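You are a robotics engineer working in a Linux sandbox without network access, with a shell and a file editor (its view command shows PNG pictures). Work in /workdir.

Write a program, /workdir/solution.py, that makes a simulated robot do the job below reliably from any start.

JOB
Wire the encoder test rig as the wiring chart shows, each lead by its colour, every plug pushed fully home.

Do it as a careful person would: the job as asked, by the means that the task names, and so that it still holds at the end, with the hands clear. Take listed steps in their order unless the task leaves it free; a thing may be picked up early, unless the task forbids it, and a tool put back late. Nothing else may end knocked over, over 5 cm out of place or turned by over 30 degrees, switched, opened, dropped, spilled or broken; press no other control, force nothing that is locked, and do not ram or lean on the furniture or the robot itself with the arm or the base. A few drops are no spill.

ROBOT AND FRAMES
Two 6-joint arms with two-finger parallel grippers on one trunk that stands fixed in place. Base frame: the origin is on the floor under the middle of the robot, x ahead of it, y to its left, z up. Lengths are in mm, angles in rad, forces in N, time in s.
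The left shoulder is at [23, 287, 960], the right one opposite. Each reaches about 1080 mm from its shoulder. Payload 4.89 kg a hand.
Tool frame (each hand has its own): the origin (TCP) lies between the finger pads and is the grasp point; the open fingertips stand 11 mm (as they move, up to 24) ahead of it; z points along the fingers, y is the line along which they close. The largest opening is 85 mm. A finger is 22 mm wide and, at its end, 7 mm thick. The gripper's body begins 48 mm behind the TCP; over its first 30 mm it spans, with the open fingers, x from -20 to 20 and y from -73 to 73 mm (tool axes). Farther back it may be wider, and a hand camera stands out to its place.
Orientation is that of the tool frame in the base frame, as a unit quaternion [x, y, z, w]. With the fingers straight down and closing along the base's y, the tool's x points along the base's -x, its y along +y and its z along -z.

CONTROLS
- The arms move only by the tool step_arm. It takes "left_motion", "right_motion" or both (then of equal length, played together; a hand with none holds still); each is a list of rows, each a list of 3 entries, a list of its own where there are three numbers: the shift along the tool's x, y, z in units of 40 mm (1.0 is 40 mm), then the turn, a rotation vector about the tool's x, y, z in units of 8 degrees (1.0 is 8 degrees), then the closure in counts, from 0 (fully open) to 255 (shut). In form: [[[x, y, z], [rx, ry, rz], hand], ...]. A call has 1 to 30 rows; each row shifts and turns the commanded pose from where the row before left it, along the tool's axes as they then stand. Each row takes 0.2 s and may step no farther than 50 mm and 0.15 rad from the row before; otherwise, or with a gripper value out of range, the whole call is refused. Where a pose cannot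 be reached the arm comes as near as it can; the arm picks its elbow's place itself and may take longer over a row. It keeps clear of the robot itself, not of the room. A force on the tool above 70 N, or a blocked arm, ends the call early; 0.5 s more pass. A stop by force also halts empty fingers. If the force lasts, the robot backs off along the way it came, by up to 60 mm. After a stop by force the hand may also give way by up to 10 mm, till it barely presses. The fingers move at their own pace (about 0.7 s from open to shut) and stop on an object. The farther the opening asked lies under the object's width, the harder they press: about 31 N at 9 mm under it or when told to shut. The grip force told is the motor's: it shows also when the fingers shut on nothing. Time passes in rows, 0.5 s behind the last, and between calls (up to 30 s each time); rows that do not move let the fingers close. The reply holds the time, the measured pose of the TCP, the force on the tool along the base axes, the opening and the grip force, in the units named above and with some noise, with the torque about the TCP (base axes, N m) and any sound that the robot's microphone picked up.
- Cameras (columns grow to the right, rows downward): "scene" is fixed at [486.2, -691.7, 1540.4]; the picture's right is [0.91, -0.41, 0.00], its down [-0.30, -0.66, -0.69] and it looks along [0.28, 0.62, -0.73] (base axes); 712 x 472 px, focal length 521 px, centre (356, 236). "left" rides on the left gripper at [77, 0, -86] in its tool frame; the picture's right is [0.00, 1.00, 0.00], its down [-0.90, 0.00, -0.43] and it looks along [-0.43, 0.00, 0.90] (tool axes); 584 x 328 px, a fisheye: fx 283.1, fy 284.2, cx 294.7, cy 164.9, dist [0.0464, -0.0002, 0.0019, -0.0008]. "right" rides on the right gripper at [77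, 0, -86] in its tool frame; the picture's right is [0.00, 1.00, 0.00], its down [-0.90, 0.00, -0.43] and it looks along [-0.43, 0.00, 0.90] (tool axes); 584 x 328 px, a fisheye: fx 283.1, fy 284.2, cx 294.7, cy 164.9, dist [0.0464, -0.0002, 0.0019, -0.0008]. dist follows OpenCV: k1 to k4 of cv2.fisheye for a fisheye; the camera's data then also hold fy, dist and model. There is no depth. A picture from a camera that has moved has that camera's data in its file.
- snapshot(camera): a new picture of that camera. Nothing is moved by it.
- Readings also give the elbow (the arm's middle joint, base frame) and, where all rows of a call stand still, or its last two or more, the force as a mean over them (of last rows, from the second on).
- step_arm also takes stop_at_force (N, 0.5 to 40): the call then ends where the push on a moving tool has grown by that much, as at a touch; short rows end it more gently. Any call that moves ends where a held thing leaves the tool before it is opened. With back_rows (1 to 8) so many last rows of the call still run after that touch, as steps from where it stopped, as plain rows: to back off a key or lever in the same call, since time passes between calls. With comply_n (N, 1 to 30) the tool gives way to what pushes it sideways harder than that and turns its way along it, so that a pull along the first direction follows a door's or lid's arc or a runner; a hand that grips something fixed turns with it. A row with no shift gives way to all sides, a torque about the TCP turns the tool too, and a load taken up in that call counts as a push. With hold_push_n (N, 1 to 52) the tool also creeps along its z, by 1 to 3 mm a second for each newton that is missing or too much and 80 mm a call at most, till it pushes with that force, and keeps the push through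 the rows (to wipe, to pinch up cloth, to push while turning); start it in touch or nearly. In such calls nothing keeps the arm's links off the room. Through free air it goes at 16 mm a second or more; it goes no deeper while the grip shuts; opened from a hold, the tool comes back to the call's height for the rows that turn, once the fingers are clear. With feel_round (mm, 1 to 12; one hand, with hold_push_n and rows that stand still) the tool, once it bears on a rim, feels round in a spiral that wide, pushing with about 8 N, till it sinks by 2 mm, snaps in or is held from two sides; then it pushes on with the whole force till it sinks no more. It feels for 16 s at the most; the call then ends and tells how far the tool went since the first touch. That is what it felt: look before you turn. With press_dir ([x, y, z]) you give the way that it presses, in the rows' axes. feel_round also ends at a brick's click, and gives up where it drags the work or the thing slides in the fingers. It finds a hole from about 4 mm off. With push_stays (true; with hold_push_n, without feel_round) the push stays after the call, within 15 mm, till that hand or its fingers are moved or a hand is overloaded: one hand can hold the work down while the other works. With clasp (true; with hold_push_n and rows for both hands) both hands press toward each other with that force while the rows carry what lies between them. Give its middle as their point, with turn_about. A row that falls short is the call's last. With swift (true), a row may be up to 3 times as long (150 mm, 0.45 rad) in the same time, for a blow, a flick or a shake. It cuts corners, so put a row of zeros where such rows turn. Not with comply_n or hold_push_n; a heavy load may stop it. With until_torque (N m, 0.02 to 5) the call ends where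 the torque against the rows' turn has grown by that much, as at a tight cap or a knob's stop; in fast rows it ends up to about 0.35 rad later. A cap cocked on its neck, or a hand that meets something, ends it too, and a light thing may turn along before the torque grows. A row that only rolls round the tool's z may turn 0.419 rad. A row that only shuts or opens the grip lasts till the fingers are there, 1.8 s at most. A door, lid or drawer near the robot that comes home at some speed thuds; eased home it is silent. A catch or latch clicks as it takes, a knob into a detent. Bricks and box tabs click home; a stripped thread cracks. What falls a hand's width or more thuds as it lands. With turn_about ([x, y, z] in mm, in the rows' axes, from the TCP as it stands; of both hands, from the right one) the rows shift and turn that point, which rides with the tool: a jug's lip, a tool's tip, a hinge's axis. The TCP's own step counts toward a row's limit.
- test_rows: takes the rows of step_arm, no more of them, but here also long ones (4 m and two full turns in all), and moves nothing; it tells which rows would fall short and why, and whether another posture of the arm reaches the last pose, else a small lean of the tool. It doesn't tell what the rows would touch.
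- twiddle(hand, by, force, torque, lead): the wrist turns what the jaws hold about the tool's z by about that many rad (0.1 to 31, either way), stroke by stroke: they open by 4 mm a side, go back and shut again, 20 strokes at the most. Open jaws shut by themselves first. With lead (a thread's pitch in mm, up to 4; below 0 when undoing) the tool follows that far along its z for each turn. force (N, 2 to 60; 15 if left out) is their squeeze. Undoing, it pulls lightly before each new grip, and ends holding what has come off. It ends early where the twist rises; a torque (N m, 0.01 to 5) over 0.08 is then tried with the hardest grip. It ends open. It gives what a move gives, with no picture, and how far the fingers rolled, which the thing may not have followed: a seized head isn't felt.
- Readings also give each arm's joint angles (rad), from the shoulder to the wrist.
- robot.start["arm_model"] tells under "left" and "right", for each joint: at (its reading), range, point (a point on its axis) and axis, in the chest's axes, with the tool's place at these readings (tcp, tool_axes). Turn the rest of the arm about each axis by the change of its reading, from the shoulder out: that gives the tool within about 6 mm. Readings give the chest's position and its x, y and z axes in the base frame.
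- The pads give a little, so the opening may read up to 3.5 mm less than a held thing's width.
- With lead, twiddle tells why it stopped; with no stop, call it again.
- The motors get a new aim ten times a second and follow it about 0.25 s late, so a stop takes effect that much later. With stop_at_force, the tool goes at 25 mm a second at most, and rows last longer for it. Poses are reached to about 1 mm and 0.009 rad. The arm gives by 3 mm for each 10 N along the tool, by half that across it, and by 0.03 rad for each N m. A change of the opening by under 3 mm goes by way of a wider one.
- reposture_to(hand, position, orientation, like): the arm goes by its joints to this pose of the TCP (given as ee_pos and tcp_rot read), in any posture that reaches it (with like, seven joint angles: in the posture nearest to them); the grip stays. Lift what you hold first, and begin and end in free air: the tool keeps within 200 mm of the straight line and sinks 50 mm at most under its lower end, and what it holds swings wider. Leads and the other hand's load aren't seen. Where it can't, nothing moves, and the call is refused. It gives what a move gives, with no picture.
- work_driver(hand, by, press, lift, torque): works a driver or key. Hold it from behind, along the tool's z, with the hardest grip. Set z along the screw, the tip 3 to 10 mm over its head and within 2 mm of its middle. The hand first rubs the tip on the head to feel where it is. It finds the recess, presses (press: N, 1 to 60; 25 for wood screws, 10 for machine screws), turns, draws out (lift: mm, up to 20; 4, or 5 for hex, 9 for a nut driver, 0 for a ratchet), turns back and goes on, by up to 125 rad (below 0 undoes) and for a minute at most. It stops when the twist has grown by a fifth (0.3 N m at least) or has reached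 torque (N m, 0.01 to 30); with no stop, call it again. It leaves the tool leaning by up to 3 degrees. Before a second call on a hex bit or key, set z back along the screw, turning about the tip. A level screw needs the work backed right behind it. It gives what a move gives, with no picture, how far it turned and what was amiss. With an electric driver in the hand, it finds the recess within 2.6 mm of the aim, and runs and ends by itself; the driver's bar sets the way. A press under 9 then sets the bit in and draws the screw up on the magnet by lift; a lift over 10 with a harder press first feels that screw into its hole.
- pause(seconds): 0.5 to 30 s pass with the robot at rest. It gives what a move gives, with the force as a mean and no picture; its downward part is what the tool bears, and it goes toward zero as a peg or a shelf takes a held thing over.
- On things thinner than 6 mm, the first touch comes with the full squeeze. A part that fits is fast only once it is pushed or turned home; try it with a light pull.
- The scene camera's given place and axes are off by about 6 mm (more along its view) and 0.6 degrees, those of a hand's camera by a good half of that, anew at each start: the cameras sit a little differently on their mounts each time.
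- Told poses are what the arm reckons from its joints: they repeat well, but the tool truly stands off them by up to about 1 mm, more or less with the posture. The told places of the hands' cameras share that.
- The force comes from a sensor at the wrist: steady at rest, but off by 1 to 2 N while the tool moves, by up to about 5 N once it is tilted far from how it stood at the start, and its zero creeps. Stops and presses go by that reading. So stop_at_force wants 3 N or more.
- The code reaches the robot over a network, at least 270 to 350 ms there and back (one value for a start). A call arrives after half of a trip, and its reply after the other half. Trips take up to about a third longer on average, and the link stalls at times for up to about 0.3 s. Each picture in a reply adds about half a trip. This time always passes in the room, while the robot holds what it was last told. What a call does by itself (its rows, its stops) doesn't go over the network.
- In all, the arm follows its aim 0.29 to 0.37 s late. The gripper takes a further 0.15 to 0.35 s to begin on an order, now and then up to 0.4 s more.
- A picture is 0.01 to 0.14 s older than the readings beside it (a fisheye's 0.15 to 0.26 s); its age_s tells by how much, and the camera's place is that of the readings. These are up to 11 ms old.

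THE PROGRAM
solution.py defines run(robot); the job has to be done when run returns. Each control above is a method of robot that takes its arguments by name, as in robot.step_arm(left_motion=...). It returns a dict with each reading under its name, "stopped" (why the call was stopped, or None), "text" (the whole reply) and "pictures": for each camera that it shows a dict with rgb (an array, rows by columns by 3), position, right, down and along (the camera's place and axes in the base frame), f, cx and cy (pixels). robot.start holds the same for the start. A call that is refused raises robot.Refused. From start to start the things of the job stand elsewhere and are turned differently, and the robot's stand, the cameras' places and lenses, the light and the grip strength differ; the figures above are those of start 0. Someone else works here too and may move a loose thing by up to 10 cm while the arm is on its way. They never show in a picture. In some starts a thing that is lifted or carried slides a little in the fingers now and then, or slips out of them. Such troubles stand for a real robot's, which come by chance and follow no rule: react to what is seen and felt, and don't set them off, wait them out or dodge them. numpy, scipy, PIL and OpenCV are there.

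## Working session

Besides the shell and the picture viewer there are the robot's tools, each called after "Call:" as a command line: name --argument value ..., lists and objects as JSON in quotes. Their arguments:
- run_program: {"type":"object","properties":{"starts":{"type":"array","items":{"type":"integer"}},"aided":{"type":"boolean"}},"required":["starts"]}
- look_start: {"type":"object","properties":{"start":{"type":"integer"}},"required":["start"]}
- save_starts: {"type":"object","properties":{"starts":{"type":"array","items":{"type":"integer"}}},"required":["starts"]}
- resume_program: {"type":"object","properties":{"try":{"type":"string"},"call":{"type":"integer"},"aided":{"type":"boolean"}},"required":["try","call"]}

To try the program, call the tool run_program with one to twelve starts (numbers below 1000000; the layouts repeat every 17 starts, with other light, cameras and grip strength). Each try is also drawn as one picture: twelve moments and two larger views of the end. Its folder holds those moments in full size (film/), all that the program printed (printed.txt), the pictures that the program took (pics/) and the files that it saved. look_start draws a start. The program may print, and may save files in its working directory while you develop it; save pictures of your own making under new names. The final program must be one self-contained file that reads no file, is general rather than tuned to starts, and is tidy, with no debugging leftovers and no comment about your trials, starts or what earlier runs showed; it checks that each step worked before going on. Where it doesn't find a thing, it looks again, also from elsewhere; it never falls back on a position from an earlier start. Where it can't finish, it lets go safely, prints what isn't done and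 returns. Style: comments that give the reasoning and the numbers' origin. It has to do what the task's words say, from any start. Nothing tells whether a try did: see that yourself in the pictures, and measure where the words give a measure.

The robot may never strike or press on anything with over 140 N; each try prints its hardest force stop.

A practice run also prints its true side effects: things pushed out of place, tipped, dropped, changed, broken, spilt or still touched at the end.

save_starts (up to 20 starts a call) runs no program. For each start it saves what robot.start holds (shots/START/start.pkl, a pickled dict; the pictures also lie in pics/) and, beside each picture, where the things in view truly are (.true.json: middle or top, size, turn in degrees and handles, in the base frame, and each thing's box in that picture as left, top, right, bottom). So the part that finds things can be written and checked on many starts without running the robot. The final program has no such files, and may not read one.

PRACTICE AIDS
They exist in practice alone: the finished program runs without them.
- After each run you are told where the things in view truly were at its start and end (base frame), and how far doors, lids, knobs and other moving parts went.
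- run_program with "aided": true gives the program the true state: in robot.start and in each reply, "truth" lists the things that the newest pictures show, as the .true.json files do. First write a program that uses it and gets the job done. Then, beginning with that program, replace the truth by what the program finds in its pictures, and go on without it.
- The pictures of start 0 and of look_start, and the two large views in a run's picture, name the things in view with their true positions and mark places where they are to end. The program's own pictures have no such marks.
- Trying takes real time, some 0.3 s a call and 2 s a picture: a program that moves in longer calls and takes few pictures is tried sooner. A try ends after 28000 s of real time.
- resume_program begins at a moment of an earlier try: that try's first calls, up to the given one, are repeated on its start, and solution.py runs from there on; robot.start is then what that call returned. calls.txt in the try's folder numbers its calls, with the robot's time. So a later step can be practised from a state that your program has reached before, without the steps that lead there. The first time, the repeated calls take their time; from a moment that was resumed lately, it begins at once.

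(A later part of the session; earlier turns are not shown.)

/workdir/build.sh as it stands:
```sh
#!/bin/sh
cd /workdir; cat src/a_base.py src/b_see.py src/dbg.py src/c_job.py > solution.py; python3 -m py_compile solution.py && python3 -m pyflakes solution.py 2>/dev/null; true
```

View /workdir/v/a.png

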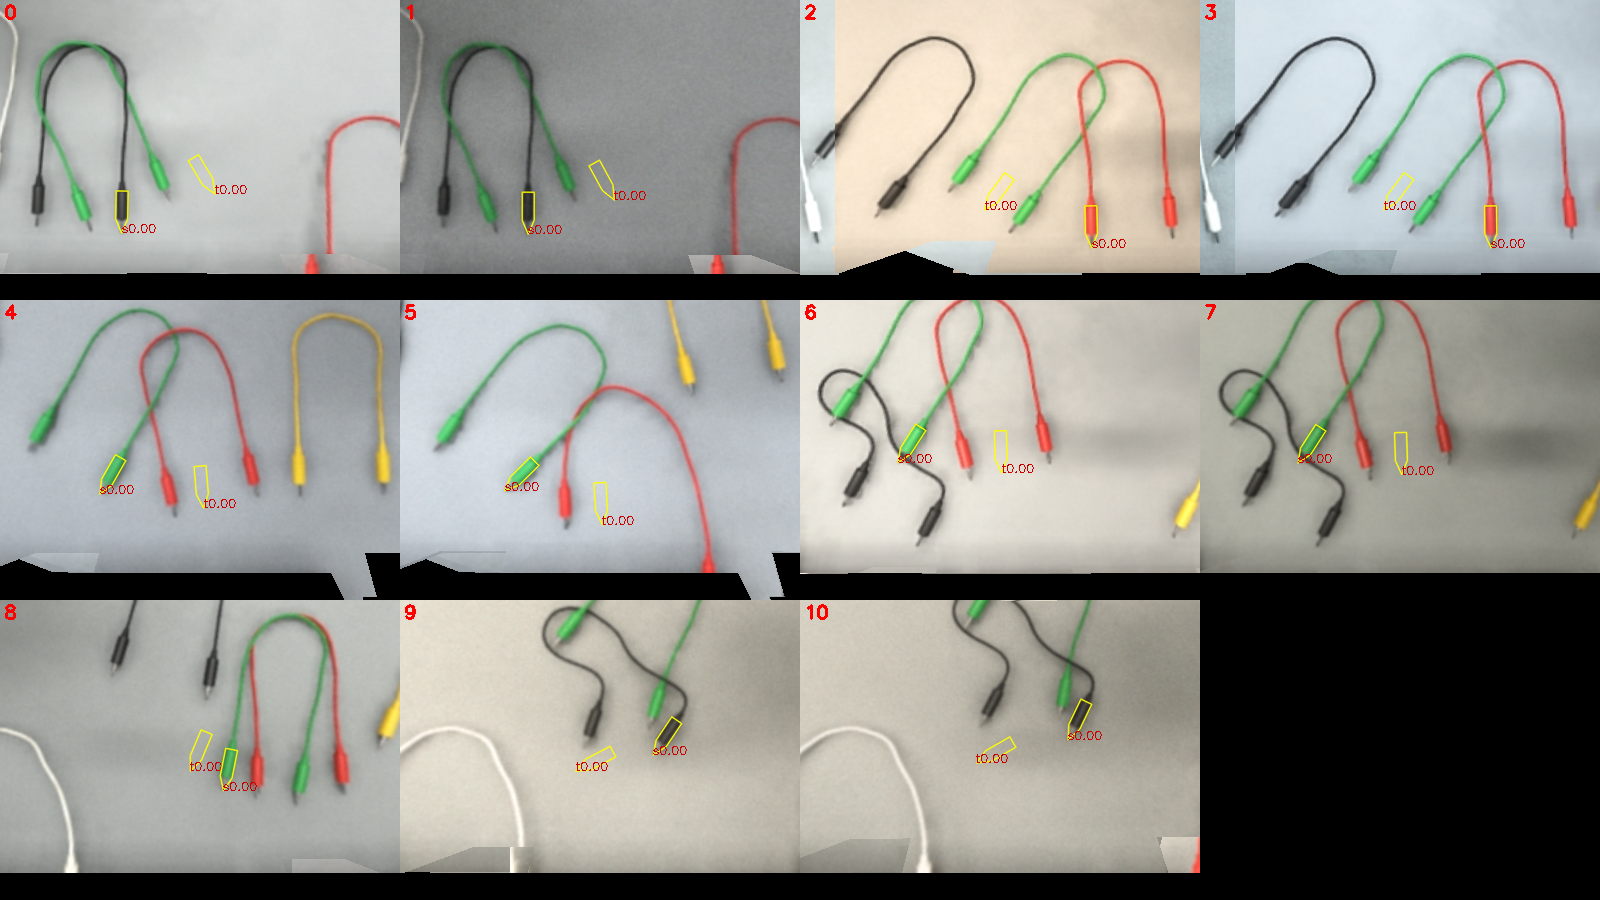

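```bash
cd /workdir && ./build.sh && wc -l solution.py src/*.py && cat src/c_job.py
```

```text
  1059 solution.py
   223 src/a_base.py
   205 src/b_see.py
   601 src/c_job.py
    30 src/dbg.py
    77 src/e5.py
    15 src/e6.py
    70 src/e7.py
    95 src/naive.py
  2375 total
Grip = namedtuple("Grip", "tilt opening width")
TO_INSERT = Grip(TILT, 17.5, 12.0)
BY_BODY = Grip(0.0, 17.5, 12.0)
BY_CABLE = Grip(0.0, 11.0, 4.0)
STRIP = 205.0
OUTLINE = np.array([[-45.0, -30, -14, 0, 14, 28], [0] * 6])


class Plug:
    def __init__(self, sheet, colour, pose):
        self.colour, self.pose, self.y = colour, pose, pose[1]
        self.cable = sheet.trace(colour, pose)
        self.blockers = sheet.blockers(colour, pose, TO_INSERT)
        self.free = not self.blockers
        self.path = ndimage.zoom(np.vstack([pose, self.cable])[:, :2], (5, 1), order=1)
        self.covered = sheet.covers(colour, self.path)
        self.under = {c: int(steps[0] / 5) for c, steps in self.covered.items()}

    def direction(self, step):
        return self.path[max(step - 15, 0)] - self.path[min(step + 20, len(self.path) - 1)]


class Job:
    def __init__(self, robot):
        self.hands = [Hand(robot, "left"), Hand(robot, "right")]
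        self.active = None
        self.wiring = None
        self.seated = set()
        self.tries = Counter()
        self.spoilt = []
        self.felt = {}

    # ---- Moving about

    def rest(self, hand):
        legs = [(np.r_[hand.place[:2], max(hand.place[2], 900)], None),
                (np.array([520.0, hand.sign * 450, 1000]), hand_axes(0, 0))]
        hand.travel(legs, rest=0)

    def take_turn(self, hand):
        if self.active is not hand:
            self.rest(self.hands[hand is self.hands[0]])
            self.active = hand

    def approach(self, hand, place, axes, opening):
        self.take_turn(hand)
        clear = self.table + 115
        if hand.place[2] < clear - 10:
            hand.go(np.r_[hand.place[:2], clear], rest=0)
        legs = [(np.r_[place[:2], clear], axes)] if place[2] < clear else []
        hand.travel(legs + [(np.array(place, float), axes)], opening=opening, rest=2)
        return np.linalg.norm(hand.place - place) < 5

    def hand_to_carry(self, start, start_axes, goal, goal_axes):
        for hand in self.hands_for((start[1] + goal[1]) / 2):
            self.take_turn(hand)
            if hand.reaches([(start + 90 * UP, start_axes), (start, None), (goal, goal_axes)]):
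                return hand
        return None

    def hands_for(self, y):
        favour = 50 * self.active.sign if self.active else 0
        return self.hands if y + favour > 0 else self.hands[::-1]

    def depth(self, point):
        return self.middle[0] - point[0]

    def socket_y(self, j):
        return self.middle[1] + ROW[j]

    def in_sight(self, view, points):
        low = np.array([self.middle[0] - 5, self.socket_y(-1) - 35, self.table - 10])
        high = np.array([self.middle[0] + 200, self.socket_y(0) + 35, self.table + BOX_HEIGHT + 5])
        ray = points - view.place + 1e-6
        a, b = (low - view.place) / ray, (high - view.place) / ray
        hidden = np.minimum(a, b).max(-1) < np.minimum(np.maximum(a, b).min(-1), 1)
        return ~hidden & (points[..., 0] > self.edge + 4)

    def clears_boxes(self, pose, grip):
        corners = [(x, y, z) for s in (1, -1) for x, y, z in
                   [(11, s * 18, 24), (-11, s * 18, 24), (-16, s * 40, -25), (16, s * 62, -52), (-16, s * 62, -52),
                    (100, s * 30, -66)]]
        points = self.grip_place(pose, grip, self.table) + np.array(corners) @ hand_axes(pose[2], grip.tilt).T
        return np.all((points[:, 0] < self.middle[0] - 6) | (points[:, 2] > self.table + BOX_HEIGHT + 12))

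    @staticmethod
    def grip_place(pose, grip, table):
        back = (tip_drop(grip.tilt) - 6) * np.tan(grip.tilt) + 3
        return np.r_[pose[:2], table + tip_drop(grip.tilt)] - back * heading(pose[2])

    # ---- Surveying

    def survey(self):
        views = []
        for x, y, tilt in [(600, 200, 0.35), (560, 230, 0.55), (680, 200, 0.25)]:
            for hand in self.hands:
                hand.go(np.array([x, hand.sign * y, 1000.0]), hand_axes(0, tilt), opening=85, rest=2)
                views.append(hand.look())
            self.middle = find_row(views)
            if self.middle is not None:
                break
        else:
            return "the instruments were not found"
        self.table = self.middle[2] - SOCKET_HEIGHT
        self.sheet = None
        for hand in self.hands:
            if not any(self.gauge(hand, n) for n in range(3)):
                return "the %s camera could not be matched to the sockets" % hand.side
            self.middle, self.table = hand.sockets.mean(0), hand.table
            for back, aside, tilt in [(90, 30, 1.0), (120, 0, 0.9), (70, 60, 1.1)]:
                if self.wiring is None:
                    dbg_tag('chart')  #DBG
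                    self.approach(hand, self.middle + [-back, hand.sign * aside, 230], hand_axes(0, tilt), 85)
                    self.wiring = read_chart(hand.look(), self.middle)
            self.overview(self.middle[1] + hand.sign * 200, hand)
        return None if self.wiring else "the wiring chart could not be read"

    def gauge(self, hand, attempt):
        dbg_tag('cal')  #DBG
        centre = self.middle + [0, hand.sign * (130 + 20 * attempt), 0]
        views = []
        for offset, yaw, tilt in [((-150, 0, 130), 0, 0.3), ((-70, 80, 85), 0, TILT), ((-70, -80, 85), 0, TILT),
                                  ((-70, 0, 85), 0.7, TILT), ((-70, 0, 85), -0.7, TILT), ((-90, 0, 85), 0, 0.7),
                                  ((-80, 0, 85), 0, -0.1)]:
            self.approach(hand, centre + offset, hand_axes(yaw, tilt), 85)
            views.append(hand.look())
        sheet = Sheet(centre[:2] - [130, 150], centre[:2] + [-5, 150], self.table + 4, 1.0)
        for view in views[::-1]:
            sheet.paint(view, True)
        room = ndimage.distance_transform_edt((sheet.maps.max(0) < 0.65) & (sheet.seen > 0))
        spots = [centre + [-d, y, 0] for d in (35, 60, 90) for y in range(-100, 101, 10)]
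        touches = []
        for _ in range(2):
            spot = max(spots, key=lambda p: min(sheet.at(room, p)[0], 28) - np.linalg.norm(p - centre) / 40)
            spots = [p for p in spots if np.linalg.norm(p - spot) > 24]
            self.approach(hand, spot + 25 * UP, hand_axes(), 13)
            if not hand.go(spot - 25 * UP, step=3, stop_at_force=4):
                touches.append(hand.place - tip_drop(TILT) * UP)
            hand.go(hand.place + 20 * UP, rest=2)
        if not touches:
            return False
        touch = min(touches, key=lambda p: p[2])
        dbg('touches', touches)  #DBG
        dbg_tag('gap')  #DBG
        state = calibrate(views, hand.look(), self.middle, touch)
        if state is None:
            return False
        hand.fix, hand.sockets, hand.table = state[:6], row_points(state[6:]), touch[2]
        return True

    def overview(self, y, hand=None, offset=(-130, 0, 275), tilt=-0.12):
        hand = hand or self.hands_for(y)[0]
        dbg_tag('top')  #DBG
        self.approach(hand, np.array([self.middle[0], y, self.table]) + offset, hand_axes(0, tilt), 85)
        view = hand.look()
        if self.sheet is None:
            self.edge = find_edge(view, self.middle)
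            dbg('edge', self.middle[0] - self.edge)  #DBG
            self.sheet = Sheet((self.edge + 5, self.middle[1] - 540), self.middle[:2] + [70, 540], self.table + 6, 1.0)
        aside = np.abs(self.sheet.points[..., 1] - y)
        wanted = (aside < 300) | ((aside < 380) & (self.sheet.seen == 0))
        self.sheet.paint(view, wanted & self.in_sight(view, self.sheet.points))
        self.viewed = y

    def loose_plugs(self):
        leads = {}
        for colour, sockets in self.wiring.items():
            wanted = len(set(sockets) - self.seated)
            poses = [p for _, p in self.sheet.plugs(colour, 0.68 if self.tries["search", colour] < 2 else 0.5) if abs(p[1] - self.middle[1]) < 450 and not any(
                self.depth(p) < 35 and abs(p[1] - self.socket_y(j)) < 30 for j in self.seated & set(sockets))] if wanted else []
            leads[colour] = sorted((Plug(self.sheet, colour, p) for p in poses[:wanted]), key=lambda p: -p.y)
            for plug in leads[colour]:
                plug.free &= not self.is_spoilt(plug.pose)
                if wanted == 1 and abs(plug.pose[2]) > 1.7:
                    leaving = plug.cable[-1, 2] + wrap(np.pi - plug.cable[-1, 2])
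                    plug.pose[2] -= leaving + (np.pi if sockets[0] in self.seated else -np.pi)
        dbg_map(self, sum(leads.values(), []))  #DBG
        return {c: plugs for c, plugs in leads.items() if set(self.wiring[c]) - self.seated}

    def is_spoilt(self, pose):
        return any(np.linalg.norm(pose[:2] - p[:2]) < 9 for p in self.spoilt)

    def search(self, colour):
        y = np.mean([self.socket_y(j) for j in self.wiring[colour]])
        n = self.tries["search", colour] = self.tries["search", colour] + 1
        dbg('SEARCH', colour, n)  #DBG
        if n % 3 == 1:
            self.overview(y, offset=(-30, 0, 190), tilt=0)
        else:
            for aside in ((-250, 250, 0) if n % 3 == 2 else (330, 110, -110, -330)):
                self.overview(self.middle[1] + aside, offset=(-130 - 15 * (n % 2), 0, 250))

    # ---- Planning

    def first_end(self, colour, plugs):
        free = [j for j in self.wiring[colour] if j not in self.seated]
        if len(plugs) == 1:
            return plugs[0], min(free, key=lambda j: abs(self.socket_y(j) - plugs[0].y))
        options = []
        for plug, other, j, side in zip(plugs, plugs[::-1], free, (1, -1)):
            aside = side * (self.socket_y(j) - other.y)
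            if aside > 40 and np.hypot(aside, self.depth(other.pose) - 37) < 280:
                options.append((abs(aside - 130) + 300 * (not plug.free), j, plug))
        return min(options)[:0:-1] if options else None

    def stepping(self, colour, plugs):
        ys = [self.socket_y(j) for j in self.wiring[colour]]
        return (plugs[0], ys[1] + 125) if sum(ys) > plugs[0].y + plugs[1].y else (plugs[1], ys[0] - 125)

    def in_front(self, plugs):
        return any(self.depth(p.pose) < 178 for p in plugs)

    def hinders(self, colour, plugs, other, others):
        if not self.in_front(others) or self.tries["draw", colour, other] >= 3:
            return False
        high, low = (self.socket_y(j) for j in self.wiring[colour])
        points = np.vstack([np.vstack([placed(p.pose, OUTLINE[:, :5]), p.cable[:, :2]]) for p in others])
        inside = (points[:, 1] > low - 20) & (points[:, 1] < high + 20)
        return (np.any(inside & (self.middle[0] - points[:, 0] < 192 - 0.29 * (high - low)))
                or any(other in p.under or other in p.blockers for p in plugs))

    def next_lead(self, leads):
        started = [c for c in leads if set(self.wiring[c]) & self.seated]
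        hindered = {(a, b) for a, b in itertools.permutations(leads, 2) if self.hinders(a, leads[a], b, leads[b])}
        drawing = {c: 1 + 0.6 * any(p.under for p in leads[c]) for c in leads}
        awkward, way = Counter(), {}
        for a, plugs in leads.items():
            way[a] = abs(np.mean([p.y for p in plugs]) - np.mean([self.socket_y(j) for j in self.wiring[a]]))
            for b in set(leads) - {a}:
                awkward[a, b] += 2 * any(b in p.blockers for p in plugs) * (not self.in_front(leads[b]))
                awkward[a, b] += 2.5 * any(b in p.under for p in plugs)
                if len(plugs) == 2 and way[a] > 100:
                    plug, y = self.stepping(a, plugs)
                    awkward[a, b] += 0.7 * any(min(y, plug.y) - 30 < p.y < max(y, plug.y) + 30 for p in leads[b])

        def cost(order):
            pairs = list(itertools.combinations(order, 2))
            return (sum(drawing[b] for b in {b for a, b in pairs if (a, b) in hindered})
                    + sum(awkward[pair] for pair in pairs)
                    + sum(n * (10 * (c in started) + 0.3 * (c == self.current) - way[c] / 2000 - 3 * (self.tries["fail", c] // 4))
                          for n, c in enumerate(order)))

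        order = min(itertools.permutations(leads), key=cost)
        dbg('  order', order, round(cost(order), 2), sorted(hindered))  #DBG
        return order[0], [b for b in order if (order[0], b) in hindered]

    def work_on(self, colour, obstacles, leads):
        everything = sum(leads.values(), [])
        for plug in everything:
            if plug.pose[0] < self.edge + 35 and self.tries["rescue", plug.colour] < 3:
                self.tries["rescue", plug.colour] += 1
                return self.shift(plug, leads, plug.y)
        for plug, other, pivot, side in self.find_hooks([colour] + obstacles, leads):
            target = self.unhooked(plug, other, pivot, side, leads)
            if target is not None and self.tries["unhook", plug.colour] < 3:
                self.tries["unhook", plug.colour] += 1
                return self.carry(plug, BY_BODY, plug.pose, target)
        for other in obstacles:
            if not any(c in leads for p in leads[other] for c in p.under):
                self.tries["draw", colour, other] += 1
                return self.draw_back(max(leads[other], key=lambda p: p.pose[0]), leads)
        plugs = leads[colour]
        for plug in plugs:
            if set(plug.under) - set(leads) and self.in_front([plug]) and self.tries["draw", colour, colour] < 5:
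                self.tries["draw", colour, colour] += 1
                return self.draw_back(plug, leads)
        choice = self.first_end(colour, plugs)
        if choice is None:
            plug, y = self.stepping(colour, plugs)
            return self.shift(plug, leads, y)
        plug, j = choice
        if plug.free and abs(plug.pose[2]) < 2.6 and self.clears_boxes(plug.pose, TO_INSERT):
            hand = self.hand_to_carry(self.grip_place(plug.pose, TO_INSERT, self.table), hand_axes(plug.pose[2]),
                                      self.middle + [-15, ROW[j], 20], hand_axes())
            if hand:
                return self.connect(hand, plug, j)
        return self.shift(plug, leads, plug.y + np.clip(self.socket_y(j) - plug.y, -50, 50), stay=True)

    # ---- Moving leads on the bench

    def crowding(self, colour):
        room = ndimage.distance_transform_edt(self.sheet.others(colour) < 0.6)
        return lambda pose: (26 - self.sheet.at(room, np.maximum(placed(pose, OUTLINE), self.sheet.low))).clip(0) @ [0.3, 0.6, 1, 1, 1, 0.4]

    def pinches(self, plug):
        own = self.sheet.at(self.sheet.layer(plug.colour), plug.cable)
        return [k for k, pose in enumerate(plug.cable)
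                if 4 <= k < len(own) - 2 and own[k - 2:k + 3].min() > 0.4 and pose[0] > self.edge + 18
                and abs(wrap(plug.cable[k + 2, 2] - plug.cable[k - 2, 2])) < 0.8
                and not self.is_spoilt(pose) and self.clears_boxes(self.easy(pose), BY_CABLE)
< truncated lines 302-325 >
...ptions = []
        for angle in side * np.arange(0.2, 1.3, 0.05):
            pose = np.r_[placed(np.r_[centre, angle], plug.pose[:2] - centre), plug.pose[2] + angle]
            if (self.sheet.at(strand, placed(np.r_[centre, angle], arm.T)).max() < 0.5 and self.depth(pose) > 45
                    and all(np.linalg.norm(pose[:2] - p.pose[:2]) > 28 for p in leads[plug.colour])):
                options.append((crowding(pose) + 15 * abs(angle), pose))
        dbg('UNHOOK', plug.colour, plug.pose, 'from', other, 'pivot', pivot, min(options, key=lambda o: o[0]) if options else None)  #DBG
        return min(options, key=lambda o: o[0])[1] if options else None

    def draw_back(self, plug, leads):
        colour = plug.colour
        plugs, pinches = leads[colour], self.pinches(plug)
        if not pinches:
            return self.shift(plug, leads, plug.y, pinching=False)
        best = 29 if len(plugs) == 2 else max([3, *plug.under.values()]) + 4
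        k = min(pinches, key=lambda k: abs(k - best))
        moved = plugs if k >= 20 else [plug]
        distance = min([max(STRIP - self.depth(plug.pose), 25)]
                       + [(p.pose[0] - self.edge - 45) / (1 if p in moved else 0.35) for p in plugs])
        crowding = self.crowding(colour)
        towards = np.sign(np.mean([self.socket_y(j) for j in self.wiring[colour]]) - np.mean([p.y for p in plugs]))
        ys = np.concatenate([p.cable[:, 1] for p in moved])
        riders = [p for c in leads if any(c in q.under for q in plugs) for p in leads[c]]

        def in_wake(aside):
            return [p for c in leads if c != colour for p in leads[c] if p.pose[0] < plug.pose[0]
                    and ys.min() + min(aside, 0) - 12 < p.y < ys.max() + max(aside, 0) + 12]

        aside = min(np.linspace(-0.5, 0.5, 11) * distance, key=lambda a: (
            sum(crowding(p.pose + [-distance, 0.8 * a, 0]) for p in moved) + 25 * len(in_wake(a)) - 0.15 * towards * a
            + 100 * any(abs(p.y + a - self.middle[1]) > max(380, abs(p.y - self.middle[1])) for p in moved)))
        allowed = min([distance] + [p.pose[0] - self.edge - 30 for p in in_wake(aside) + riders])
        dbg('DRAW', colour, plug.pose, 'k', k, 'by', distance, aside, allowed)  #DBG
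        if allowed < 12:
            return not plug.under and self.shift(plug, leads, plug.y, pinching=False)
        pose = self.easy(plug.cable[k])
        return self.transfer(colour, pose, BY_CABLE, pose + np.array([-distance, aside, 0]) * allowed / distance, 11)

    def shift(self, plug, leads, y, stay=False, pinching=True):
        colour = plug.colour
        ends = [p.pose[:2] for p in leads[colour] if p is not plug]
        anchor = [(self.middle[0] - 14, self.socket_y(j)) for j in self.wiring[colour] if j in self.seated]
        partner = np.array((ends + anchor + [plug.pose[:2]])[0])
        if plug.free and self.clears_boxes(self.easy(plug.pose), BY_BODY):
            grip, held = BY_BODY, plug.pose
        else:
            pinches = self.pinches(plug) if pinching else []
            if not pinches:
                return self.make_room(plug, leads)
            if pinches[0] > 12 and self.in_front([plug]):
                return self.draw_back(plug, leads)
            grip, held = BY_CABLE, plug.cable[pinches[0]]
        crowding = self.crowding(colour)
        wish = np.array([self.middle[0] - (np.clip(self.depth(plug.pose), 110, STRIP) if stay else STRIP - 5), y])
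        side = np.sign(plug.y - partner[1])

        def pose_at(d, y):
            return np.array([self.middle[0] - d, y, np.clip((y - partner[1]) / 400, -0.7, 0.7)])

        def cost(pose):
            span = np.linalg.norm(pose[:2] - partner)
            return (crowding(pose) + 0.1 * abs(pose[0] - wish[0]) + 0.25 * abs(pose[1] - wish[1])
                    + max(0, span - (255 if anchor else 400)) * 3 + max(0, 45 - side * (pose[1] - partner[1]))
                    + max(0, abs(pose[1] - self.middle[1]) - 380) * 3
                    + 40 * (stay and np.linalg.norm(pose[:2] - plug.pose[:2]) < 20))

        target = min((pose_at(d, y + dy) for d in range(90, 226, 15) for dy in range(-100, 101, 10)), key=cost)
        dbg('SHIFT', colour, plug.pose, 'to', target, 'wish', wish, grip, 'cost', cost(target))  #DBG
        return self.carry(plug, grip, held, target)

    def carry(self, plug, grip, held, target):
        turn = np.clip(target[2] - plug.pose[2], -1.5, 1.5)
        start = self.easy(held, turn)
        goal = np.r_[placed(np.r_[target[:2], turn], held[:2] - plug.pose[:2]), start[2] + turn]
        return self.transfer(plug.colour, start, grip, goal, 28, reverse=abs(wrap(start[2] - held[2])) > 1)

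    def make_room(self, plug, leads):
        dbg('NUDGE', plug.colour)  #DBG
        self.spoilt.clear()
        others = [p for c in [*plug.blockers, *plug.under, plug.colour] for p in leads.get(c, [])
                  if p is not plug and p.free and self.clears_boxes(self.easy(p.pose), BY_BODY)]
        if not others:
            return False
        self.tries["room"] += 1
        other = others[self.tries["room"] % len(others)]
        return self.shift(other, leads, other.y + 70 * np.sign(other.y - plug.y), stay=True)

    def transfer(self, colour, start, grip, goal, lift, reverse=False):
        place, target = (self.grip_place(p, grip, self.table) for p in (start, goal))
        axes = hand_axes(goal[2], 0)
        hand = self.hand_to_carry(place, hand_axes(start[2], 0), target, axes)
        if hand is None or self.grasp(hand, colour, start, grip, reverse) is None:
            self.spoilt.append(start)
            return False
        target[2] = level = hand.place[2]
        hand.travel([(hand.place + lift * UP, None), (target + lift * UP, axes)], step=10, rest=0, stop_at_force=10)
        hand.go(np.r_[hand.place[:2], level + 0.5], step=4, rest=0, stop_at_force=4)
        self.release(hand, grip)
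        self.spoilt.clear()
        return True

    def grasp(self, hand, colour, pose, grip, reverse=False):
        dbg_tag('near ' + colour)  #DBG
        above = self.grip_place(pose, grip, hand.table) + 68 * UP
        if not self.approach(hand, above, hand_axes(pose[2], grip.tilt), grip.opening):
            return None
        sheet = Sheet(pose[:2] - 60, pose[:2] + 60, hand.table + grip.width / 2, 0.5)
        view = hand.look()
        sheet.paint(view, self.in_sight(view, sheet.points))
        flip = np.array([0, 0, np.pi * reverse])
        score, found = sheet.fit_cable(colour, pose) if grip is BY_CABLE else sheet.fit_plug(colour, pose + flip)
        found[2] = pose[2] + wrap(2 * (found[2] - pose[2])) / 2
        blockers = [c for c in sheet.blockers(colour, found, grip) if self.sheet.at(self.sheet.spread(self.sheet.sure[c], 30), found)]
        dbg('  near', round(score, 2), found - pose, blockers)  #DBG
        self.sheet.forget(colour, pose, 30)
        if score < (0.4 if grip is BY_CABLE else 0.72) or np.linalg.norm(found[:2] - pose[:2]) > 15 or blockers:
            return None
        place = self.grip_place(found, grip, hand.table)
        hand.go(place + 22 * UP, hand_axes(found[2], grip.tilt))
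        hand.travel([(place + 17 * UP, hand_axes(found[2], grip.tilt)), (place - 4 * UP, None)], step=3, stop_at_force=4)
        dbg('  touch', round(hand.place[2] - place[2], 2))  #DBG
        if hand.place[2] - place[2] < 1.5:
            hand.go(hand.place + 0.5 * UP, opening=0, rest=3)
            if grip.width - 3.2 < hand.opening < grip.width + 1.2:
                self.sheet.forget(colour, pose, 250)
                return hand.axes.T @ (np.r_[found[:2], hand.place[2] - 0.3 - tip_drop(grip.tilt) + 6] - hand.place) * [1, 0, 1]
        dbg('  BADGRIP', hand.opening)  #DBG
        self.release(hand, grip)
        return None

    def release(self, hand, grip):
        hand.grip(grip.opening + 1)
        hand.go(hand.place + 30 * UP, step=15, rest=0)

    # ---- Plugging in

    def connect(self, hand, plug, j):
        dbg('CONNECT', plug.colour, SOCKETS[j], hand.side, plug.pose)  #DBG
        self.spoilt.append(plug.pose)
        held = self.grasp(hand, plug.colour, plug.pose, TO_INSERT)
        if held is None:
            return False
        origin, origin_axes = hand.place, hand.axes
        mouth = hand.sockets[j] - 28 * FORWARD - hand_axes() @ held
        clear = np.array([max(origin[0], self.middle[0] - 160), origin[1], origin[2] + 40])
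        arrived = hand.travel([(origin + 15 * UP, None), (clear, None), (mouth + [-28, 0, 28], hand_axes()),
                               (mouth - 6 * FORWARD, None)], step=12, rest=2, stop_at_force=10)
        if arrived and hand.opening > 10 and self.insert(hand, j, mouth):
            self.seated.add(j)
            self.spoilt.clear()
            self.release(hand, TO_INSERT)
            return True
        dbg('  FAILED', arrived, hand.opening)  #DBG
        if hand.opening > 10:
            hand.travel([(hand.place + [-25, 0, 20], None), (clear, origin_axes), (origin + 15 * UP, None)],
                        step=12, rest=0, stop_at_force=10)
            hand.go(np.r_[hand.place[:2], origin[2]], step=4, rest=0, stop_at_force=4)
        self.release(hand, TO_INSERT)
        return False

    def insert(self, hand, j, mouth):
        dbg_tag('mouth')  #DBG
        view = hand.look()
        rings = [(s, find_ring(view, s, 4)) for s in hand.sockets if abs(s[1] - mouth[1]) < 125]
        errors = [ring[1] - s[1] for s, ring in rings if ring is not None]
        dbg('  rings', np.array(errors))  #DBG
        mouth = mouth + [0, np.median(errors) if errors else 0, 0]
        for dy, dz in [(0, 0), (0, 2.3), (0, 4.6), (0, -2.3), (2, 1.2), (-2, 1.2), (2, -1.2), (-2, -1.2), (0, 6.9)]:
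            aim = mouth + [0, dy, dz]
            hand.go(aim - 4 * FORWARD, hand_axes(), step=6)
            hand.travel([(aim - 2.5 * FORWARD, hand_axes()), (aim + 24 * FORWARD, None)], step=3, stop_at_force=13)
            snapped = "snap" in hand.heard
            dbg('  depth', hand.place - mouth, snapped)  #DBG
            if hand.opening < 10:
                return False
            if snapped or (hand.place[0] - mouth[0] > 4 and self.is_caught(hand)):
                snapped |= self.push_home(hand)
                dbg('  depth2', hand.place - mouth, snapped)  #DBG
                if not snapped:
                    hand.grip(TO_INSERT.opening)
                    hand.go(np.r_[hand.place[0], mouth[1:]], hand_axes(), opening=0, rest=3)
                    if hand.opening > 10:
                        self.push_home(hand)
                    dbg('  REGRIP depth2', hand.place - mouth, hand.opening, "snap" in hand.heard)  #DBG
                return hand.opening > 10
            hand.go(np.r_[mouth[0] - 4, hand.place[1:]], step=6, rest=0)
        return False

    @staticmethod
    def is_caught(hand):
        before = hand.place
        caught = not hand.go(before + [0, 3.5, 0], step=1, stop_at_force=4)
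        dbg('  CAUGHT', caught, hand.place - before)  #DBG
        hand.go(before)
        return caught

    @staticmethod
    def push_home(hand):
        hand.go(hand.place + 14 * FORWARD, step=2, stop_at_force=15)
        return "snap" in hand.heard

    def press(self, hand, j):
        x, y, z = hand.sockets[j]
        home = self.grip_place((x - 36, y, 0), TO_INSERT, z - 9)
        self.approach(hand, home + [-8, 0, 30], hand_axes(), TO_INSERT.opening)
        hand.go(home - 8 * FORWARD, hand_axes(), step=3, stop_at_force=6)
        hand.grip(8.5)
        proud = np.inf
        if hand.opening > 11:
            hand.grip(0)
            self.push_home(hand)
        elif not hand.go(home + 13 * FORWARD, step=2, stop_at_force=20):
            proud = home[0] - hand.place[0]
        dbg('  press', SOCKETS[j], hand.side, 'proud', round(proud, 2), 'z', round(hand.place[2] - home[2], 2), hand.opening, hand.heard)  #DBG
        self.release(hand, TO_INSERT)
        return proud

    def is_empty(self, hand, j):
        dbg_tag('empty')  #DBG
        self.approach(hand, hand.sockets[j] + [-70, 0, 85], hand_axes(), 85)
        return find_ring(hand.look(), hand.sockets[j], 4) is not None

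    def press_all(self, sockets):
        for j in sorted(sockets)[::self.active.sign]:
            hand = self.hands[bool(self.socket_y(j) < 0)]
            self.felt[j] = hand, self.press(hand, j)
            if self.felt[j][1] == np.inf and self.is_empty(hand, j):
                dbg('EMPTY', j)  #DBG
                self.seated.remove(j)
                self.overview(self.socket_y(j))

    def is_home(self, j, tolerance):
        hand, proud = self.felt.get(j, (None, np.inf))
        return proud < np.inf and proud - np.median([p for h, p in self.felt.values() if h is hand and p < np.inf]) < tolerance

    # ---- The whole job

    def wire(self):
        self.current, looks = None, 0
        for _ in range(90):
            leads = self.loose_plugs()
            lost = [c for c, plugs in leads.items() if len(plugs) < len(set(self.wiring[c]) - self.seated)
                    and self.tries["search", c] < 3]
            if lost:
                self.search(lost[0])
                continue
            leads = {c: plugs for c, plugs in leads.items() if plugs and self.tries["fail", c] < 12}
            if not leads:
                return
            self.current, obstacles = self.next_lead(leads)
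            ys = [p.y for p in leads[self.current]] + [self.socket_y(j) for j in self.wiring[self.current]]
            centre = (min(ys) + max(ys)) / 2
            looks += 1
            if abs(centre - self.viewed) < 110 or looks > 2:
                looks = 0
                if not self.work_on(self.current, obstacles, leads):
                    self.tries["fail", self.current] += 1
                if not set(self.wiring[self.current]) - self.seated:
                    centre = (centre + self.viewed) / 2
            self.overview(centre)

    def complete(self):
        trouble = self.survey()
        if trouble:
            return trouble
        for _ in range(3):
            before = set(self.seated)
            self.wire()
            self.press_all([j for j in self.seated if self.seated - before or not self.is_home(j, 0.7)])
        missing = ["%s in %s" % (c, SOCKETS[j]) for c, js in self.wiring.items() for j in js if not self.is_home(j, 1.3)]
        return missing and "these plugs are not home: " + ", ".join(missing)

    def finish(self):
        for hand in self.hands:
            if hand.closure == 255:
                hand.go(np.r_[hand.place[:2], self.table + TIP_AHEAD], step=4, rest=0, stop_at_force=4)
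                self.release(hand, TO_INSERT)
            self.rest(hand)


def run(robot):
    job = Job(robot)
    try:
        trouble = job.complete()
    except robot.Refused as refusal:
        trouble = "the robot refused a move (%s)" % refusal
    job.finish()
    print("Not done: " + trouble if trouble else "All twelve plugs are home.")
```

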